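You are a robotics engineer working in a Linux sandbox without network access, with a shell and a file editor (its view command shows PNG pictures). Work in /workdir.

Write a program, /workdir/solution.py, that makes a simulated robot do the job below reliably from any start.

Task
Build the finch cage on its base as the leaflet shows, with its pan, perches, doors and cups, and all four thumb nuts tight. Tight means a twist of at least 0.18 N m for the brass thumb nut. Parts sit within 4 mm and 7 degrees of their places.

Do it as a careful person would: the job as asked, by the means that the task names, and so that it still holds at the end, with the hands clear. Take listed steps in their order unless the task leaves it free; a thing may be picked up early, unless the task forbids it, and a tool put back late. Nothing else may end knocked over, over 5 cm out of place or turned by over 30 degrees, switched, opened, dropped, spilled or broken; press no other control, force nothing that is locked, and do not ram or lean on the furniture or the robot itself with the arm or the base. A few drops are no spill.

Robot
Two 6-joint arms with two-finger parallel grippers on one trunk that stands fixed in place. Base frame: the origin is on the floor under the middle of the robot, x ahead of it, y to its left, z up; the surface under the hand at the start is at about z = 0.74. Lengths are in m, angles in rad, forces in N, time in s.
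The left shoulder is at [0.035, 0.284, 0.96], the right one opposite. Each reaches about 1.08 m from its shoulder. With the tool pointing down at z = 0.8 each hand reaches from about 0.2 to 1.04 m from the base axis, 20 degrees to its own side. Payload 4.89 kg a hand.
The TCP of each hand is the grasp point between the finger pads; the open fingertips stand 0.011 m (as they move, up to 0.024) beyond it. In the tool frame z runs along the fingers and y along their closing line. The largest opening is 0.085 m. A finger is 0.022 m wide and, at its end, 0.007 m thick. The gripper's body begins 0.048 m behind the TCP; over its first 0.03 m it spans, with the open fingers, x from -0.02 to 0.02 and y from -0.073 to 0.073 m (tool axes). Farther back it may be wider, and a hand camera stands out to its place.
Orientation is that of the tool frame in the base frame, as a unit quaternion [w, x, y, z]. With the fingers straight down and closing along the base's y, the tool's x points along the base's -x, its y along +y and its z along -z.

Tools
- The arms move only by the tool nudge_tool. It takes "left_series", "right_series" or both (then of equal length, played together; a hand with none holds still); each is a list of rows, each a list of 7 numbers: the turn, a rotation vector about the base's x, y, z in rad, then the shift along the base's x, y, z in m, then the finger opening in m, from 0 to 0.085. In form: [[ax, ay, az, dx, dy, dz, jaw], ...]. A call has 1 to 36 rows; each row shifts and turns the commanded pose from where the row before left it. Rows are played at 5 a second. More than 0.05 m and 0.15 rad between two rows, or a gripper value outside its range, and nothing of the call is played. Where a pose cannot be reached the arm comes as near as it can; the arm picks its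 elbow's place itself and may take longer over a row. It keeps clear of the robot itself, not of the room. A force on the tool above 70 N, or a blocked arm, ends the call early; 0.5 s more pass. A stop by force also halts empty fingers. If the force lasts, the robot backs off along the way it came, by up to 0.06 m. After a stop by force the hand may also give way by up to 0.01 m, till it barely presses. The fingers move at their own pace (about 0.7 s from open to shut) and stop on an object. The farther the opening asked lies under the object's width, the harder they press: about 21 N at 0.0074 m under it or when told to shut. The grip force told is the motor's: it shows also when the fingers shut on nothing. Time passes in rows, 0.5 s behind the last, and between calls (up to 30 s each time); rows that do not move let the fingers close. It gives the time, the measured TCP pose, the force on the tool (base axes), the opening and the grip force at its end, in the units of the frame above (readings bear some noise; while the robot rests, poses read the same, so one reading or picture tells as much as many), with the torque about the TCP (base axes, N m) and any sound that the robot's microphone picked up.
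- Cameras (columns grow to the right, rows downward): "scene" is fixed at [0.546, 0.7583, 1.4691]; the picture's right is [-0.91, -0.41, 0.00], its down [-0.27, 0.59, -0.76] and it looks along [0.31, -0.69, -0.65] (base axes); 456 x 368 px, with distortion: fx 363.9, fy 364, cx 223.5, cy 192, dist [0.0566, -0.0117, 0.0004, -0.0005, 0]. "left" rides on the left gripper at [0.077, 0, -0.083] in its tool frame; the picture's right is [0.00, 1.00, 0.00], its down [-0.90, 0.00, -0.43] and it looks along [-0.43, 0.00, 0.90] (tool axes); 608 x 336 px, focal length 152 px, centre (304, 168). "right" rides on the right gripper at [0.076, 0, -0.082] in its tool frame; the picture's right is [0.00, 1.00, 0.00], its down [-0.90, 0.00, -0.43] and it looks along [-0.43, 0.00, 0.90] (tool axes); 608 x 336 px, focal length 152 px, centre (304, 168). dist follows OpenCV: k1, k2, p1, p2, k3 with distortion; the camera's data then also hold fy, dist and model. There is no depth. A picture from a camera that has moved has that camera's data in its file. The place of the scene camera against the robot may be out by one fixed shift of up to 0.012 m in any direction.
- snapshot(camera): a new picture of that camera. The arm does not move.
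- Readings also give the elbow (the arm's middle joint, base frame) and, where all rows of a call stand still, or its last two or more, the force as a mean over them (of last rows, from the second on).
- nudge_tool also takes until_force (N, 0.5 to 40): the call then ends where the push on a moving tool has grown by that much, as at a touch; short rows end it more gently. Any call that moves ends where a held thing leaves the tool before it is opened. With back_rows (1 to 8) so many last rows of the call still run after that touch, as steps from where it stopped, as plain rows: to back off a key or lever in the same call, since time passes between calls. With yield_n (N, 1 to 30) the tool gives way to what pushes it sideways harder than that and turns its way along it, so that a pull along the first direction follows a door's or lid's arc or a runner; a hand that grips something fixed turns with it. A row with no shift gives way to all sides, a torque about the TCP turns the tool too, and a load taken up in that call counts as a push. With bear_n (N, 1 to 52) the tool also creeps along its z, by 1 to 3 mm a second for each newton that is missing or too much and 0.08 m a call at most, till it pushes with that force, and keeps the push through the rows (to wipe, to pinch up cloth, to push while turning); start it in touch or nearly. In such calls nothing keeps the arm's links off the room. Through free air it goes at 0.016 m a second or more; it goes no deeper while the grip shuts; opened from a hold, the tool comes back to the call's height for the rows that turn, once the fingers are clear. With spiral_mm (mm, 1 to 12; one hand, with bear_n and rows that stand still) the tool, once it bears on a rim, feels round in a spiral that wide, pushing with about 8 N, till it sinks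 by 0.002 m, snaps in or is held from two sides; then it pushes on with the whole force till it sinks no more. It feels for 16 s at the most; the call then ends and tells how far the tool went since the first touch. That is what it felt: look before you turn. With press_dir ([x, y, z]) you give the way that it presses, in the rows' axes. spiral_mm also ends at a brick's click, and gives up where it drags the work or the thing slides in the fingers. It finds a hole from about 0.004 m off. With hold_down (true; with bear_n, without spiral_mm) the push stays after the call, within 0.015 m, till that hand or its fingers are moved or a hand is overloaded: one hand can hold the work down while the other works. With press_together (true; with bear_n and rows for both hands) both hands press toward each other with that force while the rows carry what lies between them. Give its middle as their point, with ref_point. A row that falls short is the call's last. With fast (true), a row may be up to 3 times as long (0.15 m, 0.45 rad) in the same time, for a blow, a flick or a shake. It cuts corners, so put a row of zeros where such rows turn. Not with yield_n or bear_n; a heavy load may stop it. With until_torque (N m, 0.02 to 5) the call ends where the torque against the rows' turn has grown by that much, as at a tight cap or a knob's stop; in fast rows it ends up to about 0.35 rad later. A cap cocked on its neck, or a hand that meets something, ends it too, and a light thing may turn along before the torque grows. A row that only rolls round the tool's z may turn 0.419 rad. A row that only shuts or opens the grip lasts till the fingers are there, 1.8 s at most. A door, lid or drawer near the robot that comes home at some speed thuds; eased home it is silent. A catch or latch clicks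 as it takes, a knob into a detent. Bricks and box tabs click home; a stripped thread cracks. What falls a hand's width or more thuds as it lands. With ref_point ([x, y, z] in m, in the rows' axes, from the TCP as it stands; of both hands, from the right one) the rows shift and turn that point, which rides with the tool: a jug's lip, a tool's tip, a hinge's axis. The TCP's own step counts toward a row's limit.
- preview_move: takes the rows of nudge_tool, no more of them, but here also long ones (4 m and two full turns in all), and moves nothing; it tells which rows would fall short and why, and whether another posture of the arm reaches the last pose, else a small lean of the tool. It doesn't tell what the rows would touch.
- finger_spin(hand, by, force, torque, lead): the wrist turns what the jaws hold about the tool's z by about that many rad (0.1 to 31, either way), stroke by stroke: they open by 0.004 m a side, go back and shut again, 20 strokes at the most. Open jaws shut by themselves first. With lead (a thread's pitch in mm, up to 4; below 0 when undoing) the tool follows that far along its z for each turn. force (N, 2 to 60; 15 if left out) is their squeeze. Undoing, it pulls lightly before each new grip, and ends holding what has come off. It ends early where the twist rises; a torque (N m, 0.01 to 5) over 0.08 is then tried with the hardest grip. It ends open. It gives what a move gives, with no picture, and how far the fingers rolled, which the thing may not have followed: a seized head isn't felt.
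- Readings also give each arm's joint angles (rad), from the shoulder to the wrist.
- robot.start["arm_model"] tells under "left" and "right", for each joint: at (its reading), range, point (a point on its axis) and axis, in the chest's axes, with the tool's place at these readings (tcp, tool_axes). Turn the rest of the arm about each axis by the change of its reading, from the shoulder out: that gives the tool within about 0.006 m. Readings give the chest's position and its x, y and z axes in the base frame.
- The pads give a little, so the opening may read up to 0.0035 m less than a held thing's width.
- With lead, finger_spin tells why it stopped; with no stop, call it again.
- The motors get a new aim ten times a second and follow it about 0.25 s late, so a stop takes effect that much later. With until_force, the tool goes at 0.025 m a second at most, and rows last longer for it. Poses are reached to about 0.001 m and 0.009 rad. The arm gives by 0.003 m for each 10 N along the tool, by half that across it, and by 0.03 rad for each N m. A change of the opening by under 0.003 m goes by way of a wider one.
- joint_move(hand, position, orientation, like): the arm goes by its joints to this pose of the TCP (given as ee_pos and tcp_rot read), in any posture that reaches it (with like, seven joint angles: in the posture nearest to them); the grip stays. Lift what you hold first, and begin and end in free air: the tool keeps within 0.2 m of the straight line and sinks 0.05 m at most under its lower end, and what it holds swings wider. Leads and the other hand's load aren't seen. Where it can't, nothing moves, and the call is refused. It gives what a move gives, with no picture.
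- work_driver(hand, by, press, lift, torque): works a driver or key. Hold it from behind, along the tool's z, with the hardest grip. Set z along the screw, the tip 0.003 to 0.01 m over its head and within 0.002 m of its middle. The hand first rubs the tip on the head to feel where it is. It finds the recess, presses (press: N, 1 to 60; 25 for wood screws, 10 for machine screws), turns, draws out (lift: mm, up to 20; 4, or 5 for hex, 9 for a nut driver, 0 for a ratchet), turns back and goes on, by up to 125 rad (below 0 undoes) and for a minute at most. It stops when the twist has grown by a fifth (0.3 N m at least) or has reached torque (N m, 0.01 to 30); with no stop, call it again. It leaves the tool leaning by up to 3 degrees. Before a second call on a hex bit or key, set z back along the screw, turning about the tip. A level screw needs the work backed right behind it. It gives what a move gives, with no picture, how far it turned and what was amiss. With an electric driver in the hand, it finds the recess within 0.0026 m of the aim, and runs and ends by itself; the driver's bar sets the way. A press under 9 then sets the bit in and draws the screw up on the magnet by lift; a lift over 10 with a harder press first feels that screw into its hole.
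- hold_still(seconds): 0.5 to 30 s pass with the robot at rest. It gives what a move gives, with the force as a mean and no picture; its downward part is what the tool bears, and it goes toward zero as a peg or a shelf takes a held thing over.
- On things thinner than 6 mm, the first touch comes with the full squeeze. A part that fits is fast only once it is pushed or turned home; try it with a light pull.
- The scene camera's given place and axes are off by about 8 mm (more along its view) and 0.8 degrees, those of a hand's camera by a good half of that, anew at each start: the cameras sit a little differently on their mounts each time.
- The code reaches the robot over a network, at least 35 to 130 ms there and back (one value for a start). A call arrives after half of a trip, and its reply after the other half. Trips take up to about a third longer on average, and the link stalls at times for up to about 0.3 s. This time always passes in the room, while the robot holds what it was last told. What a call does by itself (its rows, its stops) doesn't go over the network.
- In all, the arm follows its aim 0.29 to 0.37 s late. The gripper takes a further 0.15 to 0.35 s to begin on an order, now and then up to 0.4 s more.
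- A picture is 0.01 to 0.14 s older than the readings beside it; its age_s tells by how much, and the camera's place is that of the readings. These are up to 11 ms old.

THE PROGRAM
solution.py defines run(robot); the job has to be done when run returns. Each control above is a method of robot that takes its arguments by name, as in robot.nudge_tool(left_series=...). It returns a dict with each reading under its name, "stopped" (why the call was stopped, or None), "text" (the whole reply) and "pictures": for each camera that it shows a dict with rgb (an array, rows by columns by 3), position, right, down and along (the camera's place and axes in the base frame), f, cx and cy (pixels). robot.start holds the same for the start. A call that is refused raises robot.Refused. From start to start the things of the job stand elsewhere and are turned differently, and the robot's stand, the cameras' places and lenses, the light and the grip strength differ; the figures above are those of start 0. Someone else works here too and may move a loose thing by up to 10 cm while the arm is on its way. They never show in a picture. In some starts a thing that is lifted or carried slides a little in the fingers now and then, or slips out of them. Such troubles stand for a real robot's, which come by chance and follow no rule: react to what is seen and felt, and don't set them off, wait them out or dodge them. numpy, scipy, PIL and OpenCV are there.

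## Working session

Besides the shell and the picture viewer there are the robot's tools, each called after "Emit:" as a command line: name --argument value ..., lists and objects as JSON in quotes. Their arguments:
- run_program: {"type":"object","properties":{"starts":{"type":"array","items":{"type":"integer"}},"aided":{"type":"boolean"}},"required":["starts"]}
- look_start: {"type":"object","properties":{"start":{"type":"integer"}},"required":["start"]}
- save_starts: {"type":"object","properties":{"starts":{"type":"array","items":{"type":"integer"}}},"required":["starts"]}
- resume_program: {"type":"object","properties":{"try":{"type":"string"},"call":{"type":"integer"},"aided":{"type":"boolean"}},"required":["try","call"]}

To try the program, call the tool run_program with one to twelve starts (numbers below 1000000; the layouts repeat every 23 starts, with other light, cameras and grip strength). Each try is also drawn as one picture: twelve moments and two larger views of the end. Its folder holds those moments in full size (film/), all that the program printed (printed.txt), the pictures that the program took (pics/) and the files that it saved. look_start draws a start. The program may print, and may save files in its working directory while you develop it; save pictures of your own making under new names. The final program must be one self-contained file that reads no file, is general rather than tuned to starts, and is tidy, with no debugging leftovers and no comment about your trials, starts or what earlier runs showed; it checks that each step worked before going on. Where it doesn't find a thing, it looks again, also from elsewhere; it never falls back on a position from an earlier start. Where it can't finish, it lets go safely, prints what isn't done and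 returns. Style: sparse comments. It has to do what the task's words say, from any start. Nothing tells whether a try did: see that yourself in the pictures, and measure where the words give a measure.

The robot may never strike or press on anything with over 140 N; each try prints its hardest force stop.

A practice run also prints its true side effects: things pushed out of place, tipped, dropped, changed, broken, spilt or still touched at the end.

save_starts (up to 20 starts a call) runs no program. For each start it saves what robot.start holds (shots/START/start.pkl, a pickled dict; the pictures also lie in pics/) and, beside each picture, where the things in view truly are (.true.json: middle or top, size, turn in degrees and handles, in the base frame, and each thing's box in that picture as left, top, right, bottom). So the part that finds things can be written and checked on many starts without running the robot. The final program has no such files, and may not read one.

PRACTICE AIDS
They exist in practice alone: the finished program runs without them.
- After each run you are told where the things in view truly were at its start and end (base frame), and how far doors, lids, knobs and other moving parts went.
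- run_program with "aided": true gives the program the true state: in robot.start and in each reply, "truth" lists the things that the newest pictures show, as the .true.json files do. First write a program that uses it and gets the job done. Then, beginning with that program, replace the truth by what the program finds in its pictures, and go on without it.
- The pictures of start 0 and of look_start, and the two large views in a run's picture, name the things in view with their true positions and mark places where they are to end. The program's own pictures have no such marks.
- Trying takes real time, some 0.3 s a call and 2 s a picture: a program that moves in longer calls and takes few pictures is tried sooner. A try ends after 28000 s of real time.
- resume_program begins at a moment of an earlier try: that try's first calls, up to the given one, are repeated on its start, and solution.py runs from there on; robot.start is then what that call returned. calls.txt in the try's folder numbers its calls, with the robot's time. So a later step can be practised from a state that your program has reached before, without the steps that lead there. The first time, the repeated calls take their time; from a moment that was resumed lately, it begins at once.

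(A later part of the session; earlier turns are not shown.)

```bash
cd /workdir; ls; wc -l src/*.py; ls runs | tail -12
```

```text
dev
pics
runs
shots
solution.py
src
start0
   206 src/10_geom.py
   145 src/20_shape.py
   294 src/30_vision.py
   209 src/40_parts.py
    93 src/41_grips.py
   143 src/42_kinds.py
   213 src/45_find.py
   253 src/50_rig.py
   186 src/60_scout.py
   205 src/70_handle.py
   245 src/80_build.py
  2192 total
024_start42
024_start45
024_start46
025_start47
025_start55
025_start56
025_start65
026_start55
027_start49
027_start50
027_start51
027_start61
```

```bash
cd /workdir; cat src/80_build.py
```

```text
# ---------------------------------------------------------------- building

PITCH = 0.001
TWISTS = (0.3, 0.21)  # N m: what a nut is tightened to, and what will do if the pads slip before that
SWEEP_STEP = 8


class Builder(Handler):
    def __init__(self, robot):
        super().__init__(robot)
        self.steps = leaflet()
        self.seats = sum(self.steps, [])
        self.doubtful = []

    def build(self):
        for step in self.steps:
            patience = 4 + 2 * len(step)
            while seats := [seat for seat in step if not seat.done]:
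                checkpoint(self, seats)  #D
                try:
                    self.add(seats)
                except Trouble as trouble:
                    log("TROUBLE", trouble)  #D
                    patience -= 1
                    if not patience:
                        raise
                    print(f"Trying again: {trouble}.")

    def add(self, seats):
        """Fills one of these seats."""
        seat = next((seat for seat in seats if seat.part), None)
        if seat is None:
            hand = next((hand for hand in self.hands if hand.held), None) or self.pick_up(seats)
            for _ in range(3):
                costs = [self.berths(hand, hand.held, seat, inv(hand.grip)[None], np.array([hand.width]), 0.3)[0]
                         for seat in seats]
                if hand.firm and np.isfinite(costs).any():
                    break
                hand = self.hand_over(hand, seats)
            else:
                raise Trouble(f"no good grip on the {hand.held.kind.name}")
            k, twin = np.unravel_index(np.argmin(costs + FAR_SEAT_COST * np.arange(len(seats))[:, None]), np.shape(costs))
            seat = seats[k]
            self.put_in(hand, seat, seat.kind.twins[twin])
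        if seat.thread:
            if not (self.tighten(seat) and self.in_place(seat)):
                self.doubtful.append(seat)
        elif not self.in_place(seat):
            seat.vacate()
            raise Trouble(f"the {seat.name} is not in its place")
        seat.done = True

    def put_in(self, hand, seat, twin):
        def home():
            return self.target(seat) @ twin @ inv(hand.grip)

        part, R = hand.held, self.cage[:3, :3]
        log("put", seat.name, hand.name, "tool z", home()[:3, 2], "x", home()[:3, 0])  #D
        self.park(hand.other)
        self.go(hand, shift(R @ seat.hover) @ home())
        try:
            if not seat.thread:
                self.watch(hand, [home(), backed(home(), APPROACH), shift(-seat.run / 2 * R @ seat.way) @ home()])
            self.take_measure(hand, seat)
            if np.isinf(self.berths(hand, part, seat, (twin @ inv(hand.grip))[None], np.array([hand.width]), 0)[0, 0]):
                raise Trouble(f"the {part.kind.name} has shifted in the fingers")
            seat.felt = (self.start_thread if seat.thread else self.feel_in)(hand, seat, home)
        except Trouble:
            if hand.held or seat.thread:
                raise
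            seat.felt = False  # it has slipped here, perhaps into its place
        if hand.held and not seat.felt:
            self.slide(hand, shift(R @ seat.hover) @ home())
            self.set_down(hand, anyhow=False)
            raise Trouble(f"the {seat.name} would not go in")
        part.T, part.built, part.fell_from, seat.part = self.target(seat), True, None, part
        self.let_go(hand)

    def take_measure(self, hand, seat, caution=1):
        views = [self.snap(hand)] if seat.thread else self.snap_both()
        self.measure(hand, views, caution)
        self.follow_base(views)
        if not hand.firm:
            self.slide(hand, shift(0.015 * Z) @ hand.T)
            raise Trouble(f"the {seat.kind.name} hangs askew in the fingers")
        if seat.host:
            host = seat.host.part
            pivot = shift(host.kind.centre(host.T))
            host.T = fit(views, host.kind, host.T, self.placed(host), 0.8 * host.kind.play, pivot, 3)[1]

    def caught(self, hand, steps):
        """Whether the held part is stopped before the end of each of these steps."""
        return all(self.feel(hand, T, 3, 0.001) for T in shift(steps) @ hand.T)

    def feel_in(self, hand, seat, home):
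        """Feels for the seat's mouth and slides the part home. Tells whether it got there."""
        R = self.cage[:3, :3]
        way = R @ seat.way
        across = np.array([np.cross(way, R[:, 1]), R[:, 1]])

        def to_go():
            return (at(home()) - at(hand.T)) @ way

        def push(goal, force, step):
            return self.feel(hand, goal, force, step) or hand.force @ way < -2

        short = 0.004
        for k, aside in enumerate(seat.probes @ across):
            mouth = shift(aside - (seat.run + 0.004) * way) @ home()
            self.feel(hand, mouth, 3, 0.005)
            if norm(across @ (at(hand.T) - at(mouth))) > 0.4 * seat.slop:
                self.slide(hand, mouth, yield_n=30)
            self.feel(hand, shift((seat.catch + 0.007) * way) @ mouth, 4 if seat.kind is POST else 2.5, 0.0013)
            log("probe", k, (seat.run - to_go()) * 1e3, show(self, seat.kind, 0, hand.T @ hand.grip)[4:])  #D
            if seat.run - to_go() > seat.catch:
                beyond = shift(aside / 2 + 0.002 * way) @ home()
                bottomed = push(beyond, 4, 0.005)
                if to_go() > 0.0015:
                    bottomed = push(beyond, 8, 0.005)
                bottomed = bottomed or push(shift(0.009 * way) @ beyond, 2, 0.0013)
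                log("left", to_go() * 1e3, bottomed)  #D
                if bottomed and to_go() < short:
                    return True
                short += 0.02 if seat.kind is POST else 0.004
            self.slide(hand, shift(min(to_go() - seat.run - 0.005, -0.003) * way) @ hand.T, 0.01, yield_n=30)
            if k % 5 == 3 or seat.kind.size > 0.06:
                if seat.host:
                    self.slide(hand, shift(R @ seat.hover) @ home())
                self.take_measure(hand, seat, caution=0.85**k)
        return False

    def start_thread(self, hand, seat, home):
        """Feels a nut onto its stud and gives it a first turn. Tells whether it runs."""
        wiggle = np.outer(both(0.002), X)
        for width in (5, 8):
            self.feel(hand, shift((seat.run + 0.007) * Z) @ home(), 3, 0.005)
            self.feel(hand, shift(-0.002 * Z) @ home(), 2, 0.002)
            log("touch", (at(hand.T) - at(home())) * 1e3)  #D
            caught = hand.T[2, 3] < home()[2, 3] + 0.0015 and self.caught(hand, wiggle)
            if not caught:
                self.play(hand, [hand.T] * 2, bear_n=4, spiral_mm=width, press_dir=[0, 0, -1])
                log("spiral", (at(hand.T) - at(home())) * 1e3)  #D
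            if caught or self.caught(hand, wiggle):
                start = hand.T
                if not self.play(hand, self.sweep(hand, seat, start[None], True)[1:12], until_torque=TWISTS[-1]):
                    return True
                self.slide(hand, start)
            self.feel(hand, shift(0.01 * Z) @ hand.T, 6)
            self.take_measure(hand, seat)
        return False

    def in_place(self, seat):
        """Whether the part sits in its place; looks from nearer by if the first look leaves a doubt."""
        part, kind, target = seat.part, seat.kind, self.target(seat)
        placed, middle = self.placed(part), shift(kind.centre(target))
        needed = FAIR if kind is DOOR else SURE if kind in (BACK, FRONT) else CERTAIN
        for again in (False, True):
            views = self.look(kind.points(target), 2) if again else self.snap_both()
            score, T = fit(views, kind, target, placed, kind.play, middle, 3)
            if kind is POST:  # it could stand beside its rod
                rivals = rival_fits(views, kind, target, placed, kind.play * (2, 2, 2, 1, 1, 1), middle, self.random)
                T = max([(score + 0.11, T), *rivals], key=lambda rival: rival[0])[1]
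            log("check", seat.name, score, (kind.centre(T) - kind.centre(target)) * 1e3, rotvec(T @ inv(target)) / DEG, show(self, kind, 0, target)[4:])  #D
            if score > needed - 0.1 * (again and seat.felt) and norm(kind.centre(T) - at(middle)) < 0.004:
                return True
        return False

    def sweep(self, hand, seat, tools, from_here=False):
        """The longest clockwise swing about the nut's stud that one of these tool poses allows."""
        T = about(at(self.target(seat)), rot(Z, -np.arange(0, 360, SWEEP_STEP))) @ tools[:, None]
        opening = NUT_WIDTH + RELEASE
        world = self.world(hand, seat.part, other_at=hand.other.rest)
        free = hand.effort([(T, opening), (shift(0.02 * Z) @ T, opening)], world) < 2.5
        joints = solve_arm(hand.side, T)[0]
        joined = free & np.roll(free, -1, 1) & (abs(np.roll(joints, -1, 1) - joints).max(-1) < 0.45)
        steps = sum(np.cumprod([np.roll(joined, -k, 1) for k in range(T.shape[1] - 1)], 0))
        k, first = (0, 0) if from_here else np.unravel_index(steps.argmax(), steps.shape)
        return np.roll(T[k], -first, 0)[:max(steps[k, first], 2) + 1]

    def tighten(self, seat):
        """Runs the nut down its stud stroke by stroke, then twists it. Tells whether it is tight."""
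        def raised(poses, by=0):
            return shift(np.multiply.outer(np.maximum(seat.proud + by, 0), Z)) @ poses

        tools = self.cage @ seat.T @ mm(0, 0, 1.5) @ nut_grips()[0]["tool"][::2]
        sweep, hand = max(((self.sweep(h, seat, tools), h) for h in self.hands), key=lambda s: len(s[0]))
        sink = np.arange(len(sweep)) * SWEEP_STEP / 360 * PITCH
        log("sweep", hand.name, len(sweep), sweep[0, :3, 2])  #D
        self.park(hand.other)
        self.go(hand, raised(sweep[0], 0.022), NUT_WIDTH + RELEASE)
        self.feel(hand, raised(sweep[0]), 4, 0.005)
        try:
            while seat.proud > -2 * PITCH:
                self.set_jaw(hand, NUT_WIDTH - SQUEEZE)
                if not feels_like(hand.width, NUT_WIDTH):
                    seat.vacate()
                    raise Trouble(f"the {seat.name} has come off its stud")
                snug = self.play(hand, raised(sweep, -sink)[:0:-3][::-1], fast=True, until_torque=TWISTS[-1])
                reached = apart(sweep, hand.T)[1].argmin()
                seat.proud -= max(sink[reached], 0.2 * PITCH)
                self.play(hand, [hand.T, *raised(sweep[:reached + 1:3][::-1])], NUT_WIDTH + RELEASE, fast=True)
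                if (snug or seat.proud < 0) and self.twist_tight(hand, raised(sweep[0]), at(seat.part.T)):
                    log("tight at", seat.proud * 1e3)  #D
                    seat.proud = 0
                    seat.part.T = self.target(seat)
                    return True
            return False
        finally:
            self.set_jaw(hand, NUT_WIDTH + RELEASE)
            self.slide(hand, shift(0.025 * Z) @ hand.T, 0.012)

    def twist_tight(self, hand, start, stud):
        for torque in TWISTS:
            self.slide(hand, start, yield_n=30)
            self.set_jaw(hand, NUT_WIDTH - SQUEEZE)
            stopped = self.play(hand, about(stud, rot(Z, -np.arange(2, 41, 2))) @ hand.T, until_torque=torque)
            log("twist", torque, stopped, apart(start, hand.T)[1] / DEG, hand.torque * 100)  #D
            self.set_jaw(hand, NUT_WIDTH + RELEASE)
            if stopped:
                return True
        self.slide(hand, start)
        return False

    def withdraw(self):
        for hand in sorted(self.hands, key=lambda hand: hand.held is None):
            try:
                if hand.held:
                    self.set_down(hand)
                self.park(hand)
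            except Trouble as trouble:
                print(f"While withdrawing: {trouble}.")


def run(robot):
    builder = Builder(robot)
    try:
        builder.survey()
        builder.build()
    except Trouble as trouble:
        print(f"Giving up: {trouble}.")
    builder.withdraw()
    missing = [seat.name for seat in builder.seats if not seat.done or seat in builder.doubtful]
    print("Not done: " + ", ".join(missing) + "." if missing else "The cage is built and its nuts are tight.")
```

```bash
cd /workdir; sed -n 395,450p runs/027_start61/log.txt | cut -c1-230; cat src/42_kinds.py
```

```text
344 lift 30 [12.0 12.0 12.0 12.0 12.0 12.0 12.0 12.0 12.0 12.0 12.0 12.0 12.0 12.0 12.0]
345   mv 721s l 5  [-94.8 -263.1 72.2] e [0.5 0.0 -1.0] 0.00 F [0.2 1.2 -0.1] w10.2 
345 put right perch left tool z [0.2 -0.5 -0.9] x [-1.0 -0.1 -0.2]
346   mv 725s l 17  [-2.2 -36.0 216.1] e [0.3 -0.1 1.9] 0.42 F [-0.4 0.3 -0.2] w9.9 
347   mv 729s r 13  [52.8 -75.7 269.1] e [-0.1 1.0 -1.2] 0.39 F [-0.9 -0.9 0.2] w59.5 
349 inhand 2 0.72 [0.2 1.1 -0.1 0.0 -0.2 0.0]  0.73 [0.4 1.0 -0.2 0.0 -0.3 0.0] [0,-44,201]t30E[0,0,-1]
349 base 0.67 0.70 [0.3 0.6 -0.0]
350   mv 731s l 4 uf3 [-2.3 -36.0 196.5] e [-0.1 0.2 0.2] 0.21 F [0.3 -0.5 -0.6] w9.9 
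351   mv 735s l 15 uf2.5 [-2.5 -36.2 177.1] e [-0.3 -0.0 -0.2] 0.42 F [0.4 0.3 0.5] w9.9 
351 probe 0 15.21 [0,-45,162]t30E[0,0,-1]
352   mv 737s l 7 uf4 [-1.2 -36.6 145.4] e [0.9 -0.5 1.1] 0.35 F [0.0 0.5 3.7] w9.9 
352 left -0.91 True
353   mv 739s l 1  [-1.5 -36.7 144.0] e [-0.3 -0.1 -1.4] 0.11 F [0.1 -0.6 -0.2] w21.1 
354   mv 741s l 5  [-10.0 -11.4 187.3] e [0.1 0.9 0.5] 0.00 F [-0.5 0.0 0.3] w21.1 
356 check right perch 0.78 [0.4 0.2 -0.8] [-0.0 -0.2 -0.0] [0,-45,131]t0E[-1,0,-1]
356 == left perch 741s cpu98 02:35
357   mv 744s l 12  [-242.4 329.3 307.4] e [-2.5 -0.3 -1.4] 0.26 F [0.4 -0.6 0.1] w21.1 
358   mv 747s r 10  [-103.6 -230.6 57.9] e [0.1 -1.7 0.9] 0.41 F [0.1 -0.3 0.3] w59.5 
360   mv 751s r 13  [-151.1 -264.3 93.5] e [0.1 1.1 0.9] 0.31 F [-0.1 0.0 -0.2] w59.5 
361 track perch 0.73[-156,-265,17]t0E[1,0,-1]
361 pick perch right 0.54 at[-2.3 0.0 16.0] z[0.2 0.0 -1.0] skew0 open24 world z[0.0 0.2 -1.0] x[0.0 -1.0 -0.2]
362   mv 757s r 17  [-155.8 -275.9 81.5] e [0.0 0.3 -0.4] 0.28 F [0.1 -1.0 0.2] w23.7 
363 confirm 0.73 True 0.68[-156,-265,17]t0E[1,0,-1]
364   mv 760s r 10 uf4 [-155.8 -268.0 32.3] e [0.4 -0.4 -0.4] 0.28 F [-0.3 -0.1 -0.1] w23.7 
365   mv 761s r 1  [-155.7 -268.0 32.4] e [0.1 0.0 0.1] 0.38 F [-0.7 1.1 -0.7] w9.7 
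365 lift 30 [12.0 12.0 12.0 12.0 12.0 12.0 12.0 12.0 12.0 12.0 12.0 12.0 12.0 12.0 12.0]
366   mv 763s r 5  [-156.1 -268.3 72.1] e [-0.4 -0.3 -0.3] 0.11 F [0.1 0.2 0.5] w9.7 
366 put left perch right tool z [0.2 0.5 -0.9] x [-1.0 0.1 -0.1]
367   mv 767s r 15  [-3.2 35.6 212.3] e [-0.4 -1.0 -0.6] 0.33 F [-0.1 0.0 0.5] w9.7 
368   mv 770s l 12  [58.1 62.4 244.1] e [2.7 0.4 -0.4] 0.29 F [-0.4 0.2 0.0] w60.1 
370 inhand 2 0.76 [-0.1 -0.5 0.1 0.0 -0.2 0.0]  0.78 [-0.2 -0.4 0.1 0.0 -0.3 0.0] [0,43,198]t30E[0,1,-2]
370 base 0.66 0.69 [0.2 -0.6 0.0]
371   mv 773s r 4 uf3 [-3.4 37.0 195.9] e [-0.6 0.3 0.9] 0.25 F [0.4 1.1 -0.7] w9.7 
372   mv 774s r 1  [-2.5 36.2 194.4] e [0.3 -0.5 -0.6] 0.33 F [0.3 0.2 -0.5] w9.7 
373   mv 778s r 15 uf2.5 [-2.7 36.4 176.5] e [0.1 -0.3 0.5] 0.29 F [0.0 0.8 -0.3] w9.7 
373 probe 0 14.50 [0,44,163]t30E[0,1,-1]
374   mv 780s r 7 uf4 [-2.8 36.4 144.2] e [0.1 -0.3 1.2] 0.44 F [-1.0 0.3 1.2] w9.7 
375   mv 781s r 8 uf2 [-2.8 36.4 144.2] e [0.1 -0.3 10.2] 0.44 F [0.0 0.4 0.9] w9.7 F!
375 left -0.80 True
376   mv 782s r 1  [-2.8 36.4 144.2] e [0.0 0.0 0.0] 0.00 F [0.3 -0.4 0.4] w21.1 
377   mv 784s r 5  [-10.7 11.1 186.0] e [0.2 -0.4 -0.8] 0.00 F [1.2 -0.9 0.9] w21.1 
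379 check left perch 0.81 [-0.1 -0.5 -1.1] [-0.0 -0.0 0.5] [0,45,131]t0E[0,1,-1]
379 == left door 784s cpu100 02:36
380   mv 788s r 14  [-244.4 -429.0 311.8] e [-3.6 1.4 2.7] 0.40 F [0.6 0.4 -0.3] w21.1 
381   mv 792s l 18  [-38.2 270.4 59.9] e [-0.7 1.6 -0.3] 0.22 F [-0.2 -0.3 1.0] w59.8 
383   mv 796s l 15  [-13.9 259.3 61.4] e [1.0 -1.3 1.2] 0.33 F [-0.1 -0.5 -0.3] w60.5 
384 track door 0.71[-47,210,16]t59E[-1,1,-1]
384 near 0.65[-47,210,16]t56E[-1,1,-1] 0.46[-111,208,20]t84E[16,0,-1]
384 pick door left 5.55 at[0.0 -13.9 34.0] z[0.0 0.9 -0.5] skew0 open74 world z[-0.0 -0.0 -1.0] x[-1.0 0.2 0.0]
385   mv 802s l 11  [-42.4 210.1 79.9] e [0.1 0.3 -0.3] 0.44 F [-0.7 -0.5 -0.4] w74.1 
386 confirm 0.70 True 0.55[-47,210,16]t59E[-1,1,-1]
387   mv 805s l 10 uf4 [-43.3 209.9 30.4] e [0.0 0.2 0.2] 0.14 F [0.5 0.2 0.4] w74.1 
388   mv 806s l 1  [-43.2 210.1 30.8] e [0.1 0.2 0.4] 0.41 F [-0.3 0.5 0.1] w60.3 
388 lift 30 [12.0 12.0 12.0 12.0 12.0 12.0 12.0 12.0 12.0 12.0 12.0 12.0 12.0 12.0 12.0]
389   mv 808s l 5  [-42.2 210.7 70.5] e [1.0 0.6 -0.3] 0.00 F [0.8 -1.0 -0.5] w60.3 
389 meet [-182.3 10.7 140.2] [-0.0 -0.6 -0.8] at[0.0 29.1 53.5] z[0.0 -0.7 -0.7] skew0 open28 world z[0.6 0.8 -0.3] x[0.1 -0.4 -0.9]


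class Kind:
    """A sort of part. Rests are the ways it can lie: (turn, height of its middle, play in tilt and
    height, share). Twins are the turns that leave it the same, lookalikes those that only keep its
    outline. Racks are the work board's holders for it."""

    def __init__(self, name, shape, middle, rests, grips, twins=(), lookalikes=(), cue=None, racks=()):
        self.name, self.shape, self.rests, self.cue, self.racks = name, shape, rests, cue, racks
        self.middle = mm(*middle)
        self.balls = shape.balls()
        self.size = norm(self.balls[:, :3] - at(self.middle)).max()
        self.twins, self.lookalikes = (about(at(self.middle), np.array([np.eye(4), *turns]))
                                       for turns in (twins, lookalikes))
        levers = norm(np.cross(np.eye(3)[:, None], self.balls[:, :3] - at(self.middle))).max(1)
        self.play = np.r_[1, 1, 1, np.minimum(0.06 / levers, 3)]  # mm and degrees that move it about a mm
        groups = [OUTLINE] if len(lookalikes) else [OUTLINE, TELLTALE]
        self.outline = thinned(shape.marks[np.isin(shape.marks[:, 15], groups)], 48)
        self.grips, itself = np.concatenate(grips), Solids([(shape.boxes, np.eye(4))])
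        for distance in (0, 0.012, 0.025):
            gaps = itself.gaps(gripper_balls(backed(self.grips["tool"], distance), self.grips["opening"]))
            self.grips = self.grips[spare_room(gaps) > 0]

    def centre(self, T):
        return at(T @ self.middle)

    def points(self, T):
        return carry(T, thinned(self.shape.marks, 24)[:, :3])

    def unlike(self, T, U):
        """How far the part's outline at one pose strays from that at the other."""
        marks = self.shape.marks[self.shape.marks[:, 15] == OUTLINE]
        moved = carry(inv(U) @ T, marks[:, :3])
        nearest = marks[cdist(moved, marks[:, :3]).argmin(1)]
        away = moved - nearest[:, :3]
        return np.maximum(norm(np.cross(away, nearest[:, 3:6])), norm(away) - 0.004).max()

    def wobble(self, T):
        """How free the part's height and tilt are: hardly, if it sits squarely on a flat side."""
        return 0.1 if any(not tilt and norm(R[2, :3] - T[2, :3]) < 0.05 for R, _, tilt, *_ in self.rests) else 1

    def oddness(self, T):
        """How much more evidence it takes to believe in this pose than in the part's usual one."""
        return (self.rests[0][0] is LEVEL) * (min(norm(T[2, :3] - Z), 0.03) + 0.06 * (T[2, 2] < 0.1))

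    def resting(self, cage, xy, random, rests):
        """Random poses from these rests with the middle over these points."""
        turns, *numbers = zip(*rests)
        height, tilt, play, share = np.array(numbers, float)
        pick = random.choice(len(share), len(xy), p=share / share.sum())
        a, b, c, d = random.uniform(-1, 1, (4, len(xy)))
        tipped = rot(Z, 180 * a) @ rot(X, tilt[pick] * b) @ rot(Z, 180 * c) @ np.array(turns)[pick]
        return shift(ground(cage, xy, height[pick] + play[pick] * d)) @ tipped @ inv(self.middle)


def spare_room(gaps, reserve=1):
    """From the gaps of a hand's balls: the room around it, or 0 where it does not fit."""
    pads, rest = gaps[..., :PAD_BALLS].min(-1), gaps[..., PAD_BALLS:].min(-1)
    return np.where((pads > 0.002 * (reserve - 0.9)) & (rest > 0.0005 + 0.0025 * reserve), rest, 0)


LEVEL, FACE_DOWN, FACE_UP = np.eye(4), rot(X, -90), rot(X, 90)
FLIPS = [rot(axis, 180) for axis in (X, Y, Z)]
ALL_ROUND = range(15, 360, 15)
PANEL_RESTS = [(LEVEL, 69, 5, 0, 1), (FACE_DOWN, 16, 16, 10, 2)]
CUP_RESTS = [(LEVEL, 19, 0, 0, 1), (rot(X, 73), 19, 3, 2, 4), (FLIPS[0], 19, 0, 0, 0.5)]
NUT_RESTS = [(LEVEL, 9.1, 0, 0, 1), (FLIPS[0], 4.9, 0, 0, 1), (LEVEL, 11, 95, 5, 1)]

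PAN = Kind("pan", pan_shape(), (52, 0, 11), [(LEVEL, 11, 0, 0, 1), (LEVEL, 18, 14, 7, 1)], pan_grips())
POST = Kind("post", post_shape(), (0, 0, 72),
            [(LEVEL, 72, 0, 0, 1), (FACE_DOWN, 10, 0, 0, 1), (FACE_DOWN, 22, 18, 12, 1), (LEVEL, 68, 35, 6, 1)],
            post_grips(), twins=rot(Z, [90, 180, 270]))
BACK = Kind("back", back_shape(), (0, 0, 69), PANEL_RESTS, bracket_grips() + edge_pinches(188, 138),
            lookalikes=FLIPS, cue="mesh", racks=[mm(169.5, 333, 0) @ rot(Z, -90) @ rot(X, 2)])
FRONT = Kind("front", front_shape(), (0, 0, 69), PANEL_RESTS, front_grips() + bracket_grips() + edge_pinches(188, 138),
             lookalikes=FLIPS, cue="mesh", racks=[mm(95, 333, 0) @ rot(Z, 90) @ rot(X, -2)])
END = Kind("end", end_shape(), (0, 0, 69),
           [(FACE_DOWN, 40, 44, 12, 6), (rot(X, -58), 38, 2, 3, 1), (rot(X, -50), 45, 2, 3, 1),
            (FACE_UP, 10, 12, 9, 1), (LEVEL, 69, 8, 1, 1)],
           end_grips() + edge_pinches(118, 138), lookalikes=FLIPS, cue="mesh",
           racks=[mm(-131, 365 * s, 0) @ rot(Z, 90 - 90 * s) for s in both(1)])
DOOR = Kind("door", door_shape(), (0, 0, 30),
            [(FACE_DOWN, 21, 1, 1, 2), (rot(X, -60), 16, 2, 1, 2), (FACE_DOWN, 18, 50, 8, 5),
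             (FACE_UP, 2, 1, 1, 1), (LEVEL, 30, 5, 1, 1)], door_grips(),
            lookalikes=[a @ b for a in (LEVEL, FLIPS[2]) for b in rot(Y, [0, 90, 180, 270])][1:], cue="red")
PERCH = Kind("perch", perch_shape(), (0, 0, 0), [(LEVEL, 5, 0, 0, 1), (LEVEL, 15, 20, 9, 1)], perch_grips(),
             twins=[a @ b for a in (LEVEL, FLIPS[2]) for b in rot(X, [0, *ALL_ROUND])][1:],
             racks=[mm(x, -265, 17) @ rot(Z, 90) for x in (-156, -91)])
ROOF = Kind("roof", roof_shape(), (0, 0, 7), [(LEVEL, 7, 0, 0, 2), (LEVEL, 18, 12, 10, 1)], roof_grips(),
            twins=FLIPS[2:], cue="mesh")
NUT = Kind("thumb nut", nut_shape(), (0, 0, 9.1), NUT_RESTS, nut_grips(), rot(Z, ALL_ROUND), FLIPS[:1], "yellow")
SEED_CUP = Kind("yellow cup", cup_shape(), (0, 0, 19), CUP_RESTS, cup_grips(), rot(Z, ALL_ROUND), cue="yellow")
WATER_CUP = Kind("blue cup", cup_shape(), (0, 0, 19), CUP_RESTS, cup_grips(), rot(Z, ALL_ROUND), cue="blue")
KIT = {PAN: 1, POST: 4, FRONT: 1, BACK: 1, PERCH: 2, ROOF: 1, DOOR: 2, END: 2, SEED_CUP: 1, WATER_CUP: 1, NUT: 4}


class Part:
    def __init__(self, kind):
        self.kind, self.T, self.built = kind, None, False
        self.fell_from, self.doubted = None, False
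        self.misses = []  # tool poses at which taking it failed


class Seat:
    """A part's place in the cage's frame. The part waits at `hover` before the mouth, goes in along `way`
    over `run` mm and is surely caught after `catch` mm. The mouth is felt for in steps of `slop` mm, sooner
    along y than along x by the factor `bias`. A nut still stands proud by its `thread` when it is in."""

    def __init__(self, name, kind, T, run, slop=1, catch=10, way=-Z, hover=(0, 0, 22), bias=1, host=None, thread=0):
        self.name, self.kind, self.T, self.way, self.host = name, kind, T, way, host
        self.run, self.slop, self.catch = run * MM, slop * MM, catch * MM
        self.hover = np.array(hover) * MM - self.run * way
        spots = sorted(grid(range(-2, 3), range(-2, 3)), key=lambda spot: norm(spot * (bias, 1)))
        self.probes = self.slop * np.array(spots[:3] + spots[:1] + spots[3:13])
        self.thread = self.proud = thread * MM
        self.part, self.felt, self.done = None, False, False

    def vacate(self):
        part, self.part, self.proud = self.part, None, self.thread
        part.built, part.fell_from = False, part.kind.centre(part.T)


def leaflet():
    """The steps in their order, each a list of seats that may be filled in any order."""
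    def pair(name, kind, place, *entry, **more):
        return [Seat(name.format(side), kind, place(s), *entry, **more) for side, s in SIDES.items()]

    rows, wall = (("rear", ROD_X), ("front", -ROD_X)), POST_TOP - RAIL
    front = Seat("front", FRONT, mm(-ROD_X, 0, RAIL) @ rot(Z, 90), wall, 1.2, hover=(0, 0, 30), bias=0.7)
    return [
        [Seat("pan", PAN, mm(-83, 0, PAN_FLOOR + 1.3), 125, 1.5, 14, way=unit(X - 0.022 * Z), hover=(-12, 0, 15))],
        *[pair(row + " {} post", POST, lambda s: mm(x, s * ROD_Y, RECESS), ROD_TOP - RECESS, 1.5, 16) for row, x in rows],
        [Seat("back", BACK, mm(ROD_X, 0, RAIL) @ rot(Z, -90), wall, 1.2, hover=(-8, 0, 30), bias=0.7)],
        [front],
        pair("{} end", END, lambda s: mm(0, s * ROD_Y, RAIL) @ rot(Z, 90 - 90 * s), wall, 1.2,
             hover=(0, 0, 30), bias=1.4),
        pair("{} perch", PERCH, lambda s: mm(0, s * BRACKET_X, RAIL + BRACKET_Z + 5), 46, 1.5, 12),
        pair("{} door", DOOR, lambda s: front.T @ mm(s * DOOR_X, 5.2, DOOR_Z), 57, 1.1, 13,
             hover=(-55, 0, 15), bias=1.8, host=front),
        [Seat("roof", ROOF, mm(0, 0, POST_TOP), ROD_TOP - POST_TOP, 1.2)],
        *[pair(row + " {} thumb nut", NUT, lambda s: mm(x, s * ROD_Y, ROOF_TOP), 3, thread=6.2) for row, x in rows],
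        *[[Seat(kind.name, kind, mm(0, s * (ROD_Y + RING_Y), 89), 21, 2.5, hover=(0, 22 * s, 10))]
          for kind, s in ((SEED_CUP, 1), (WATER_CUP, -1))]]
```

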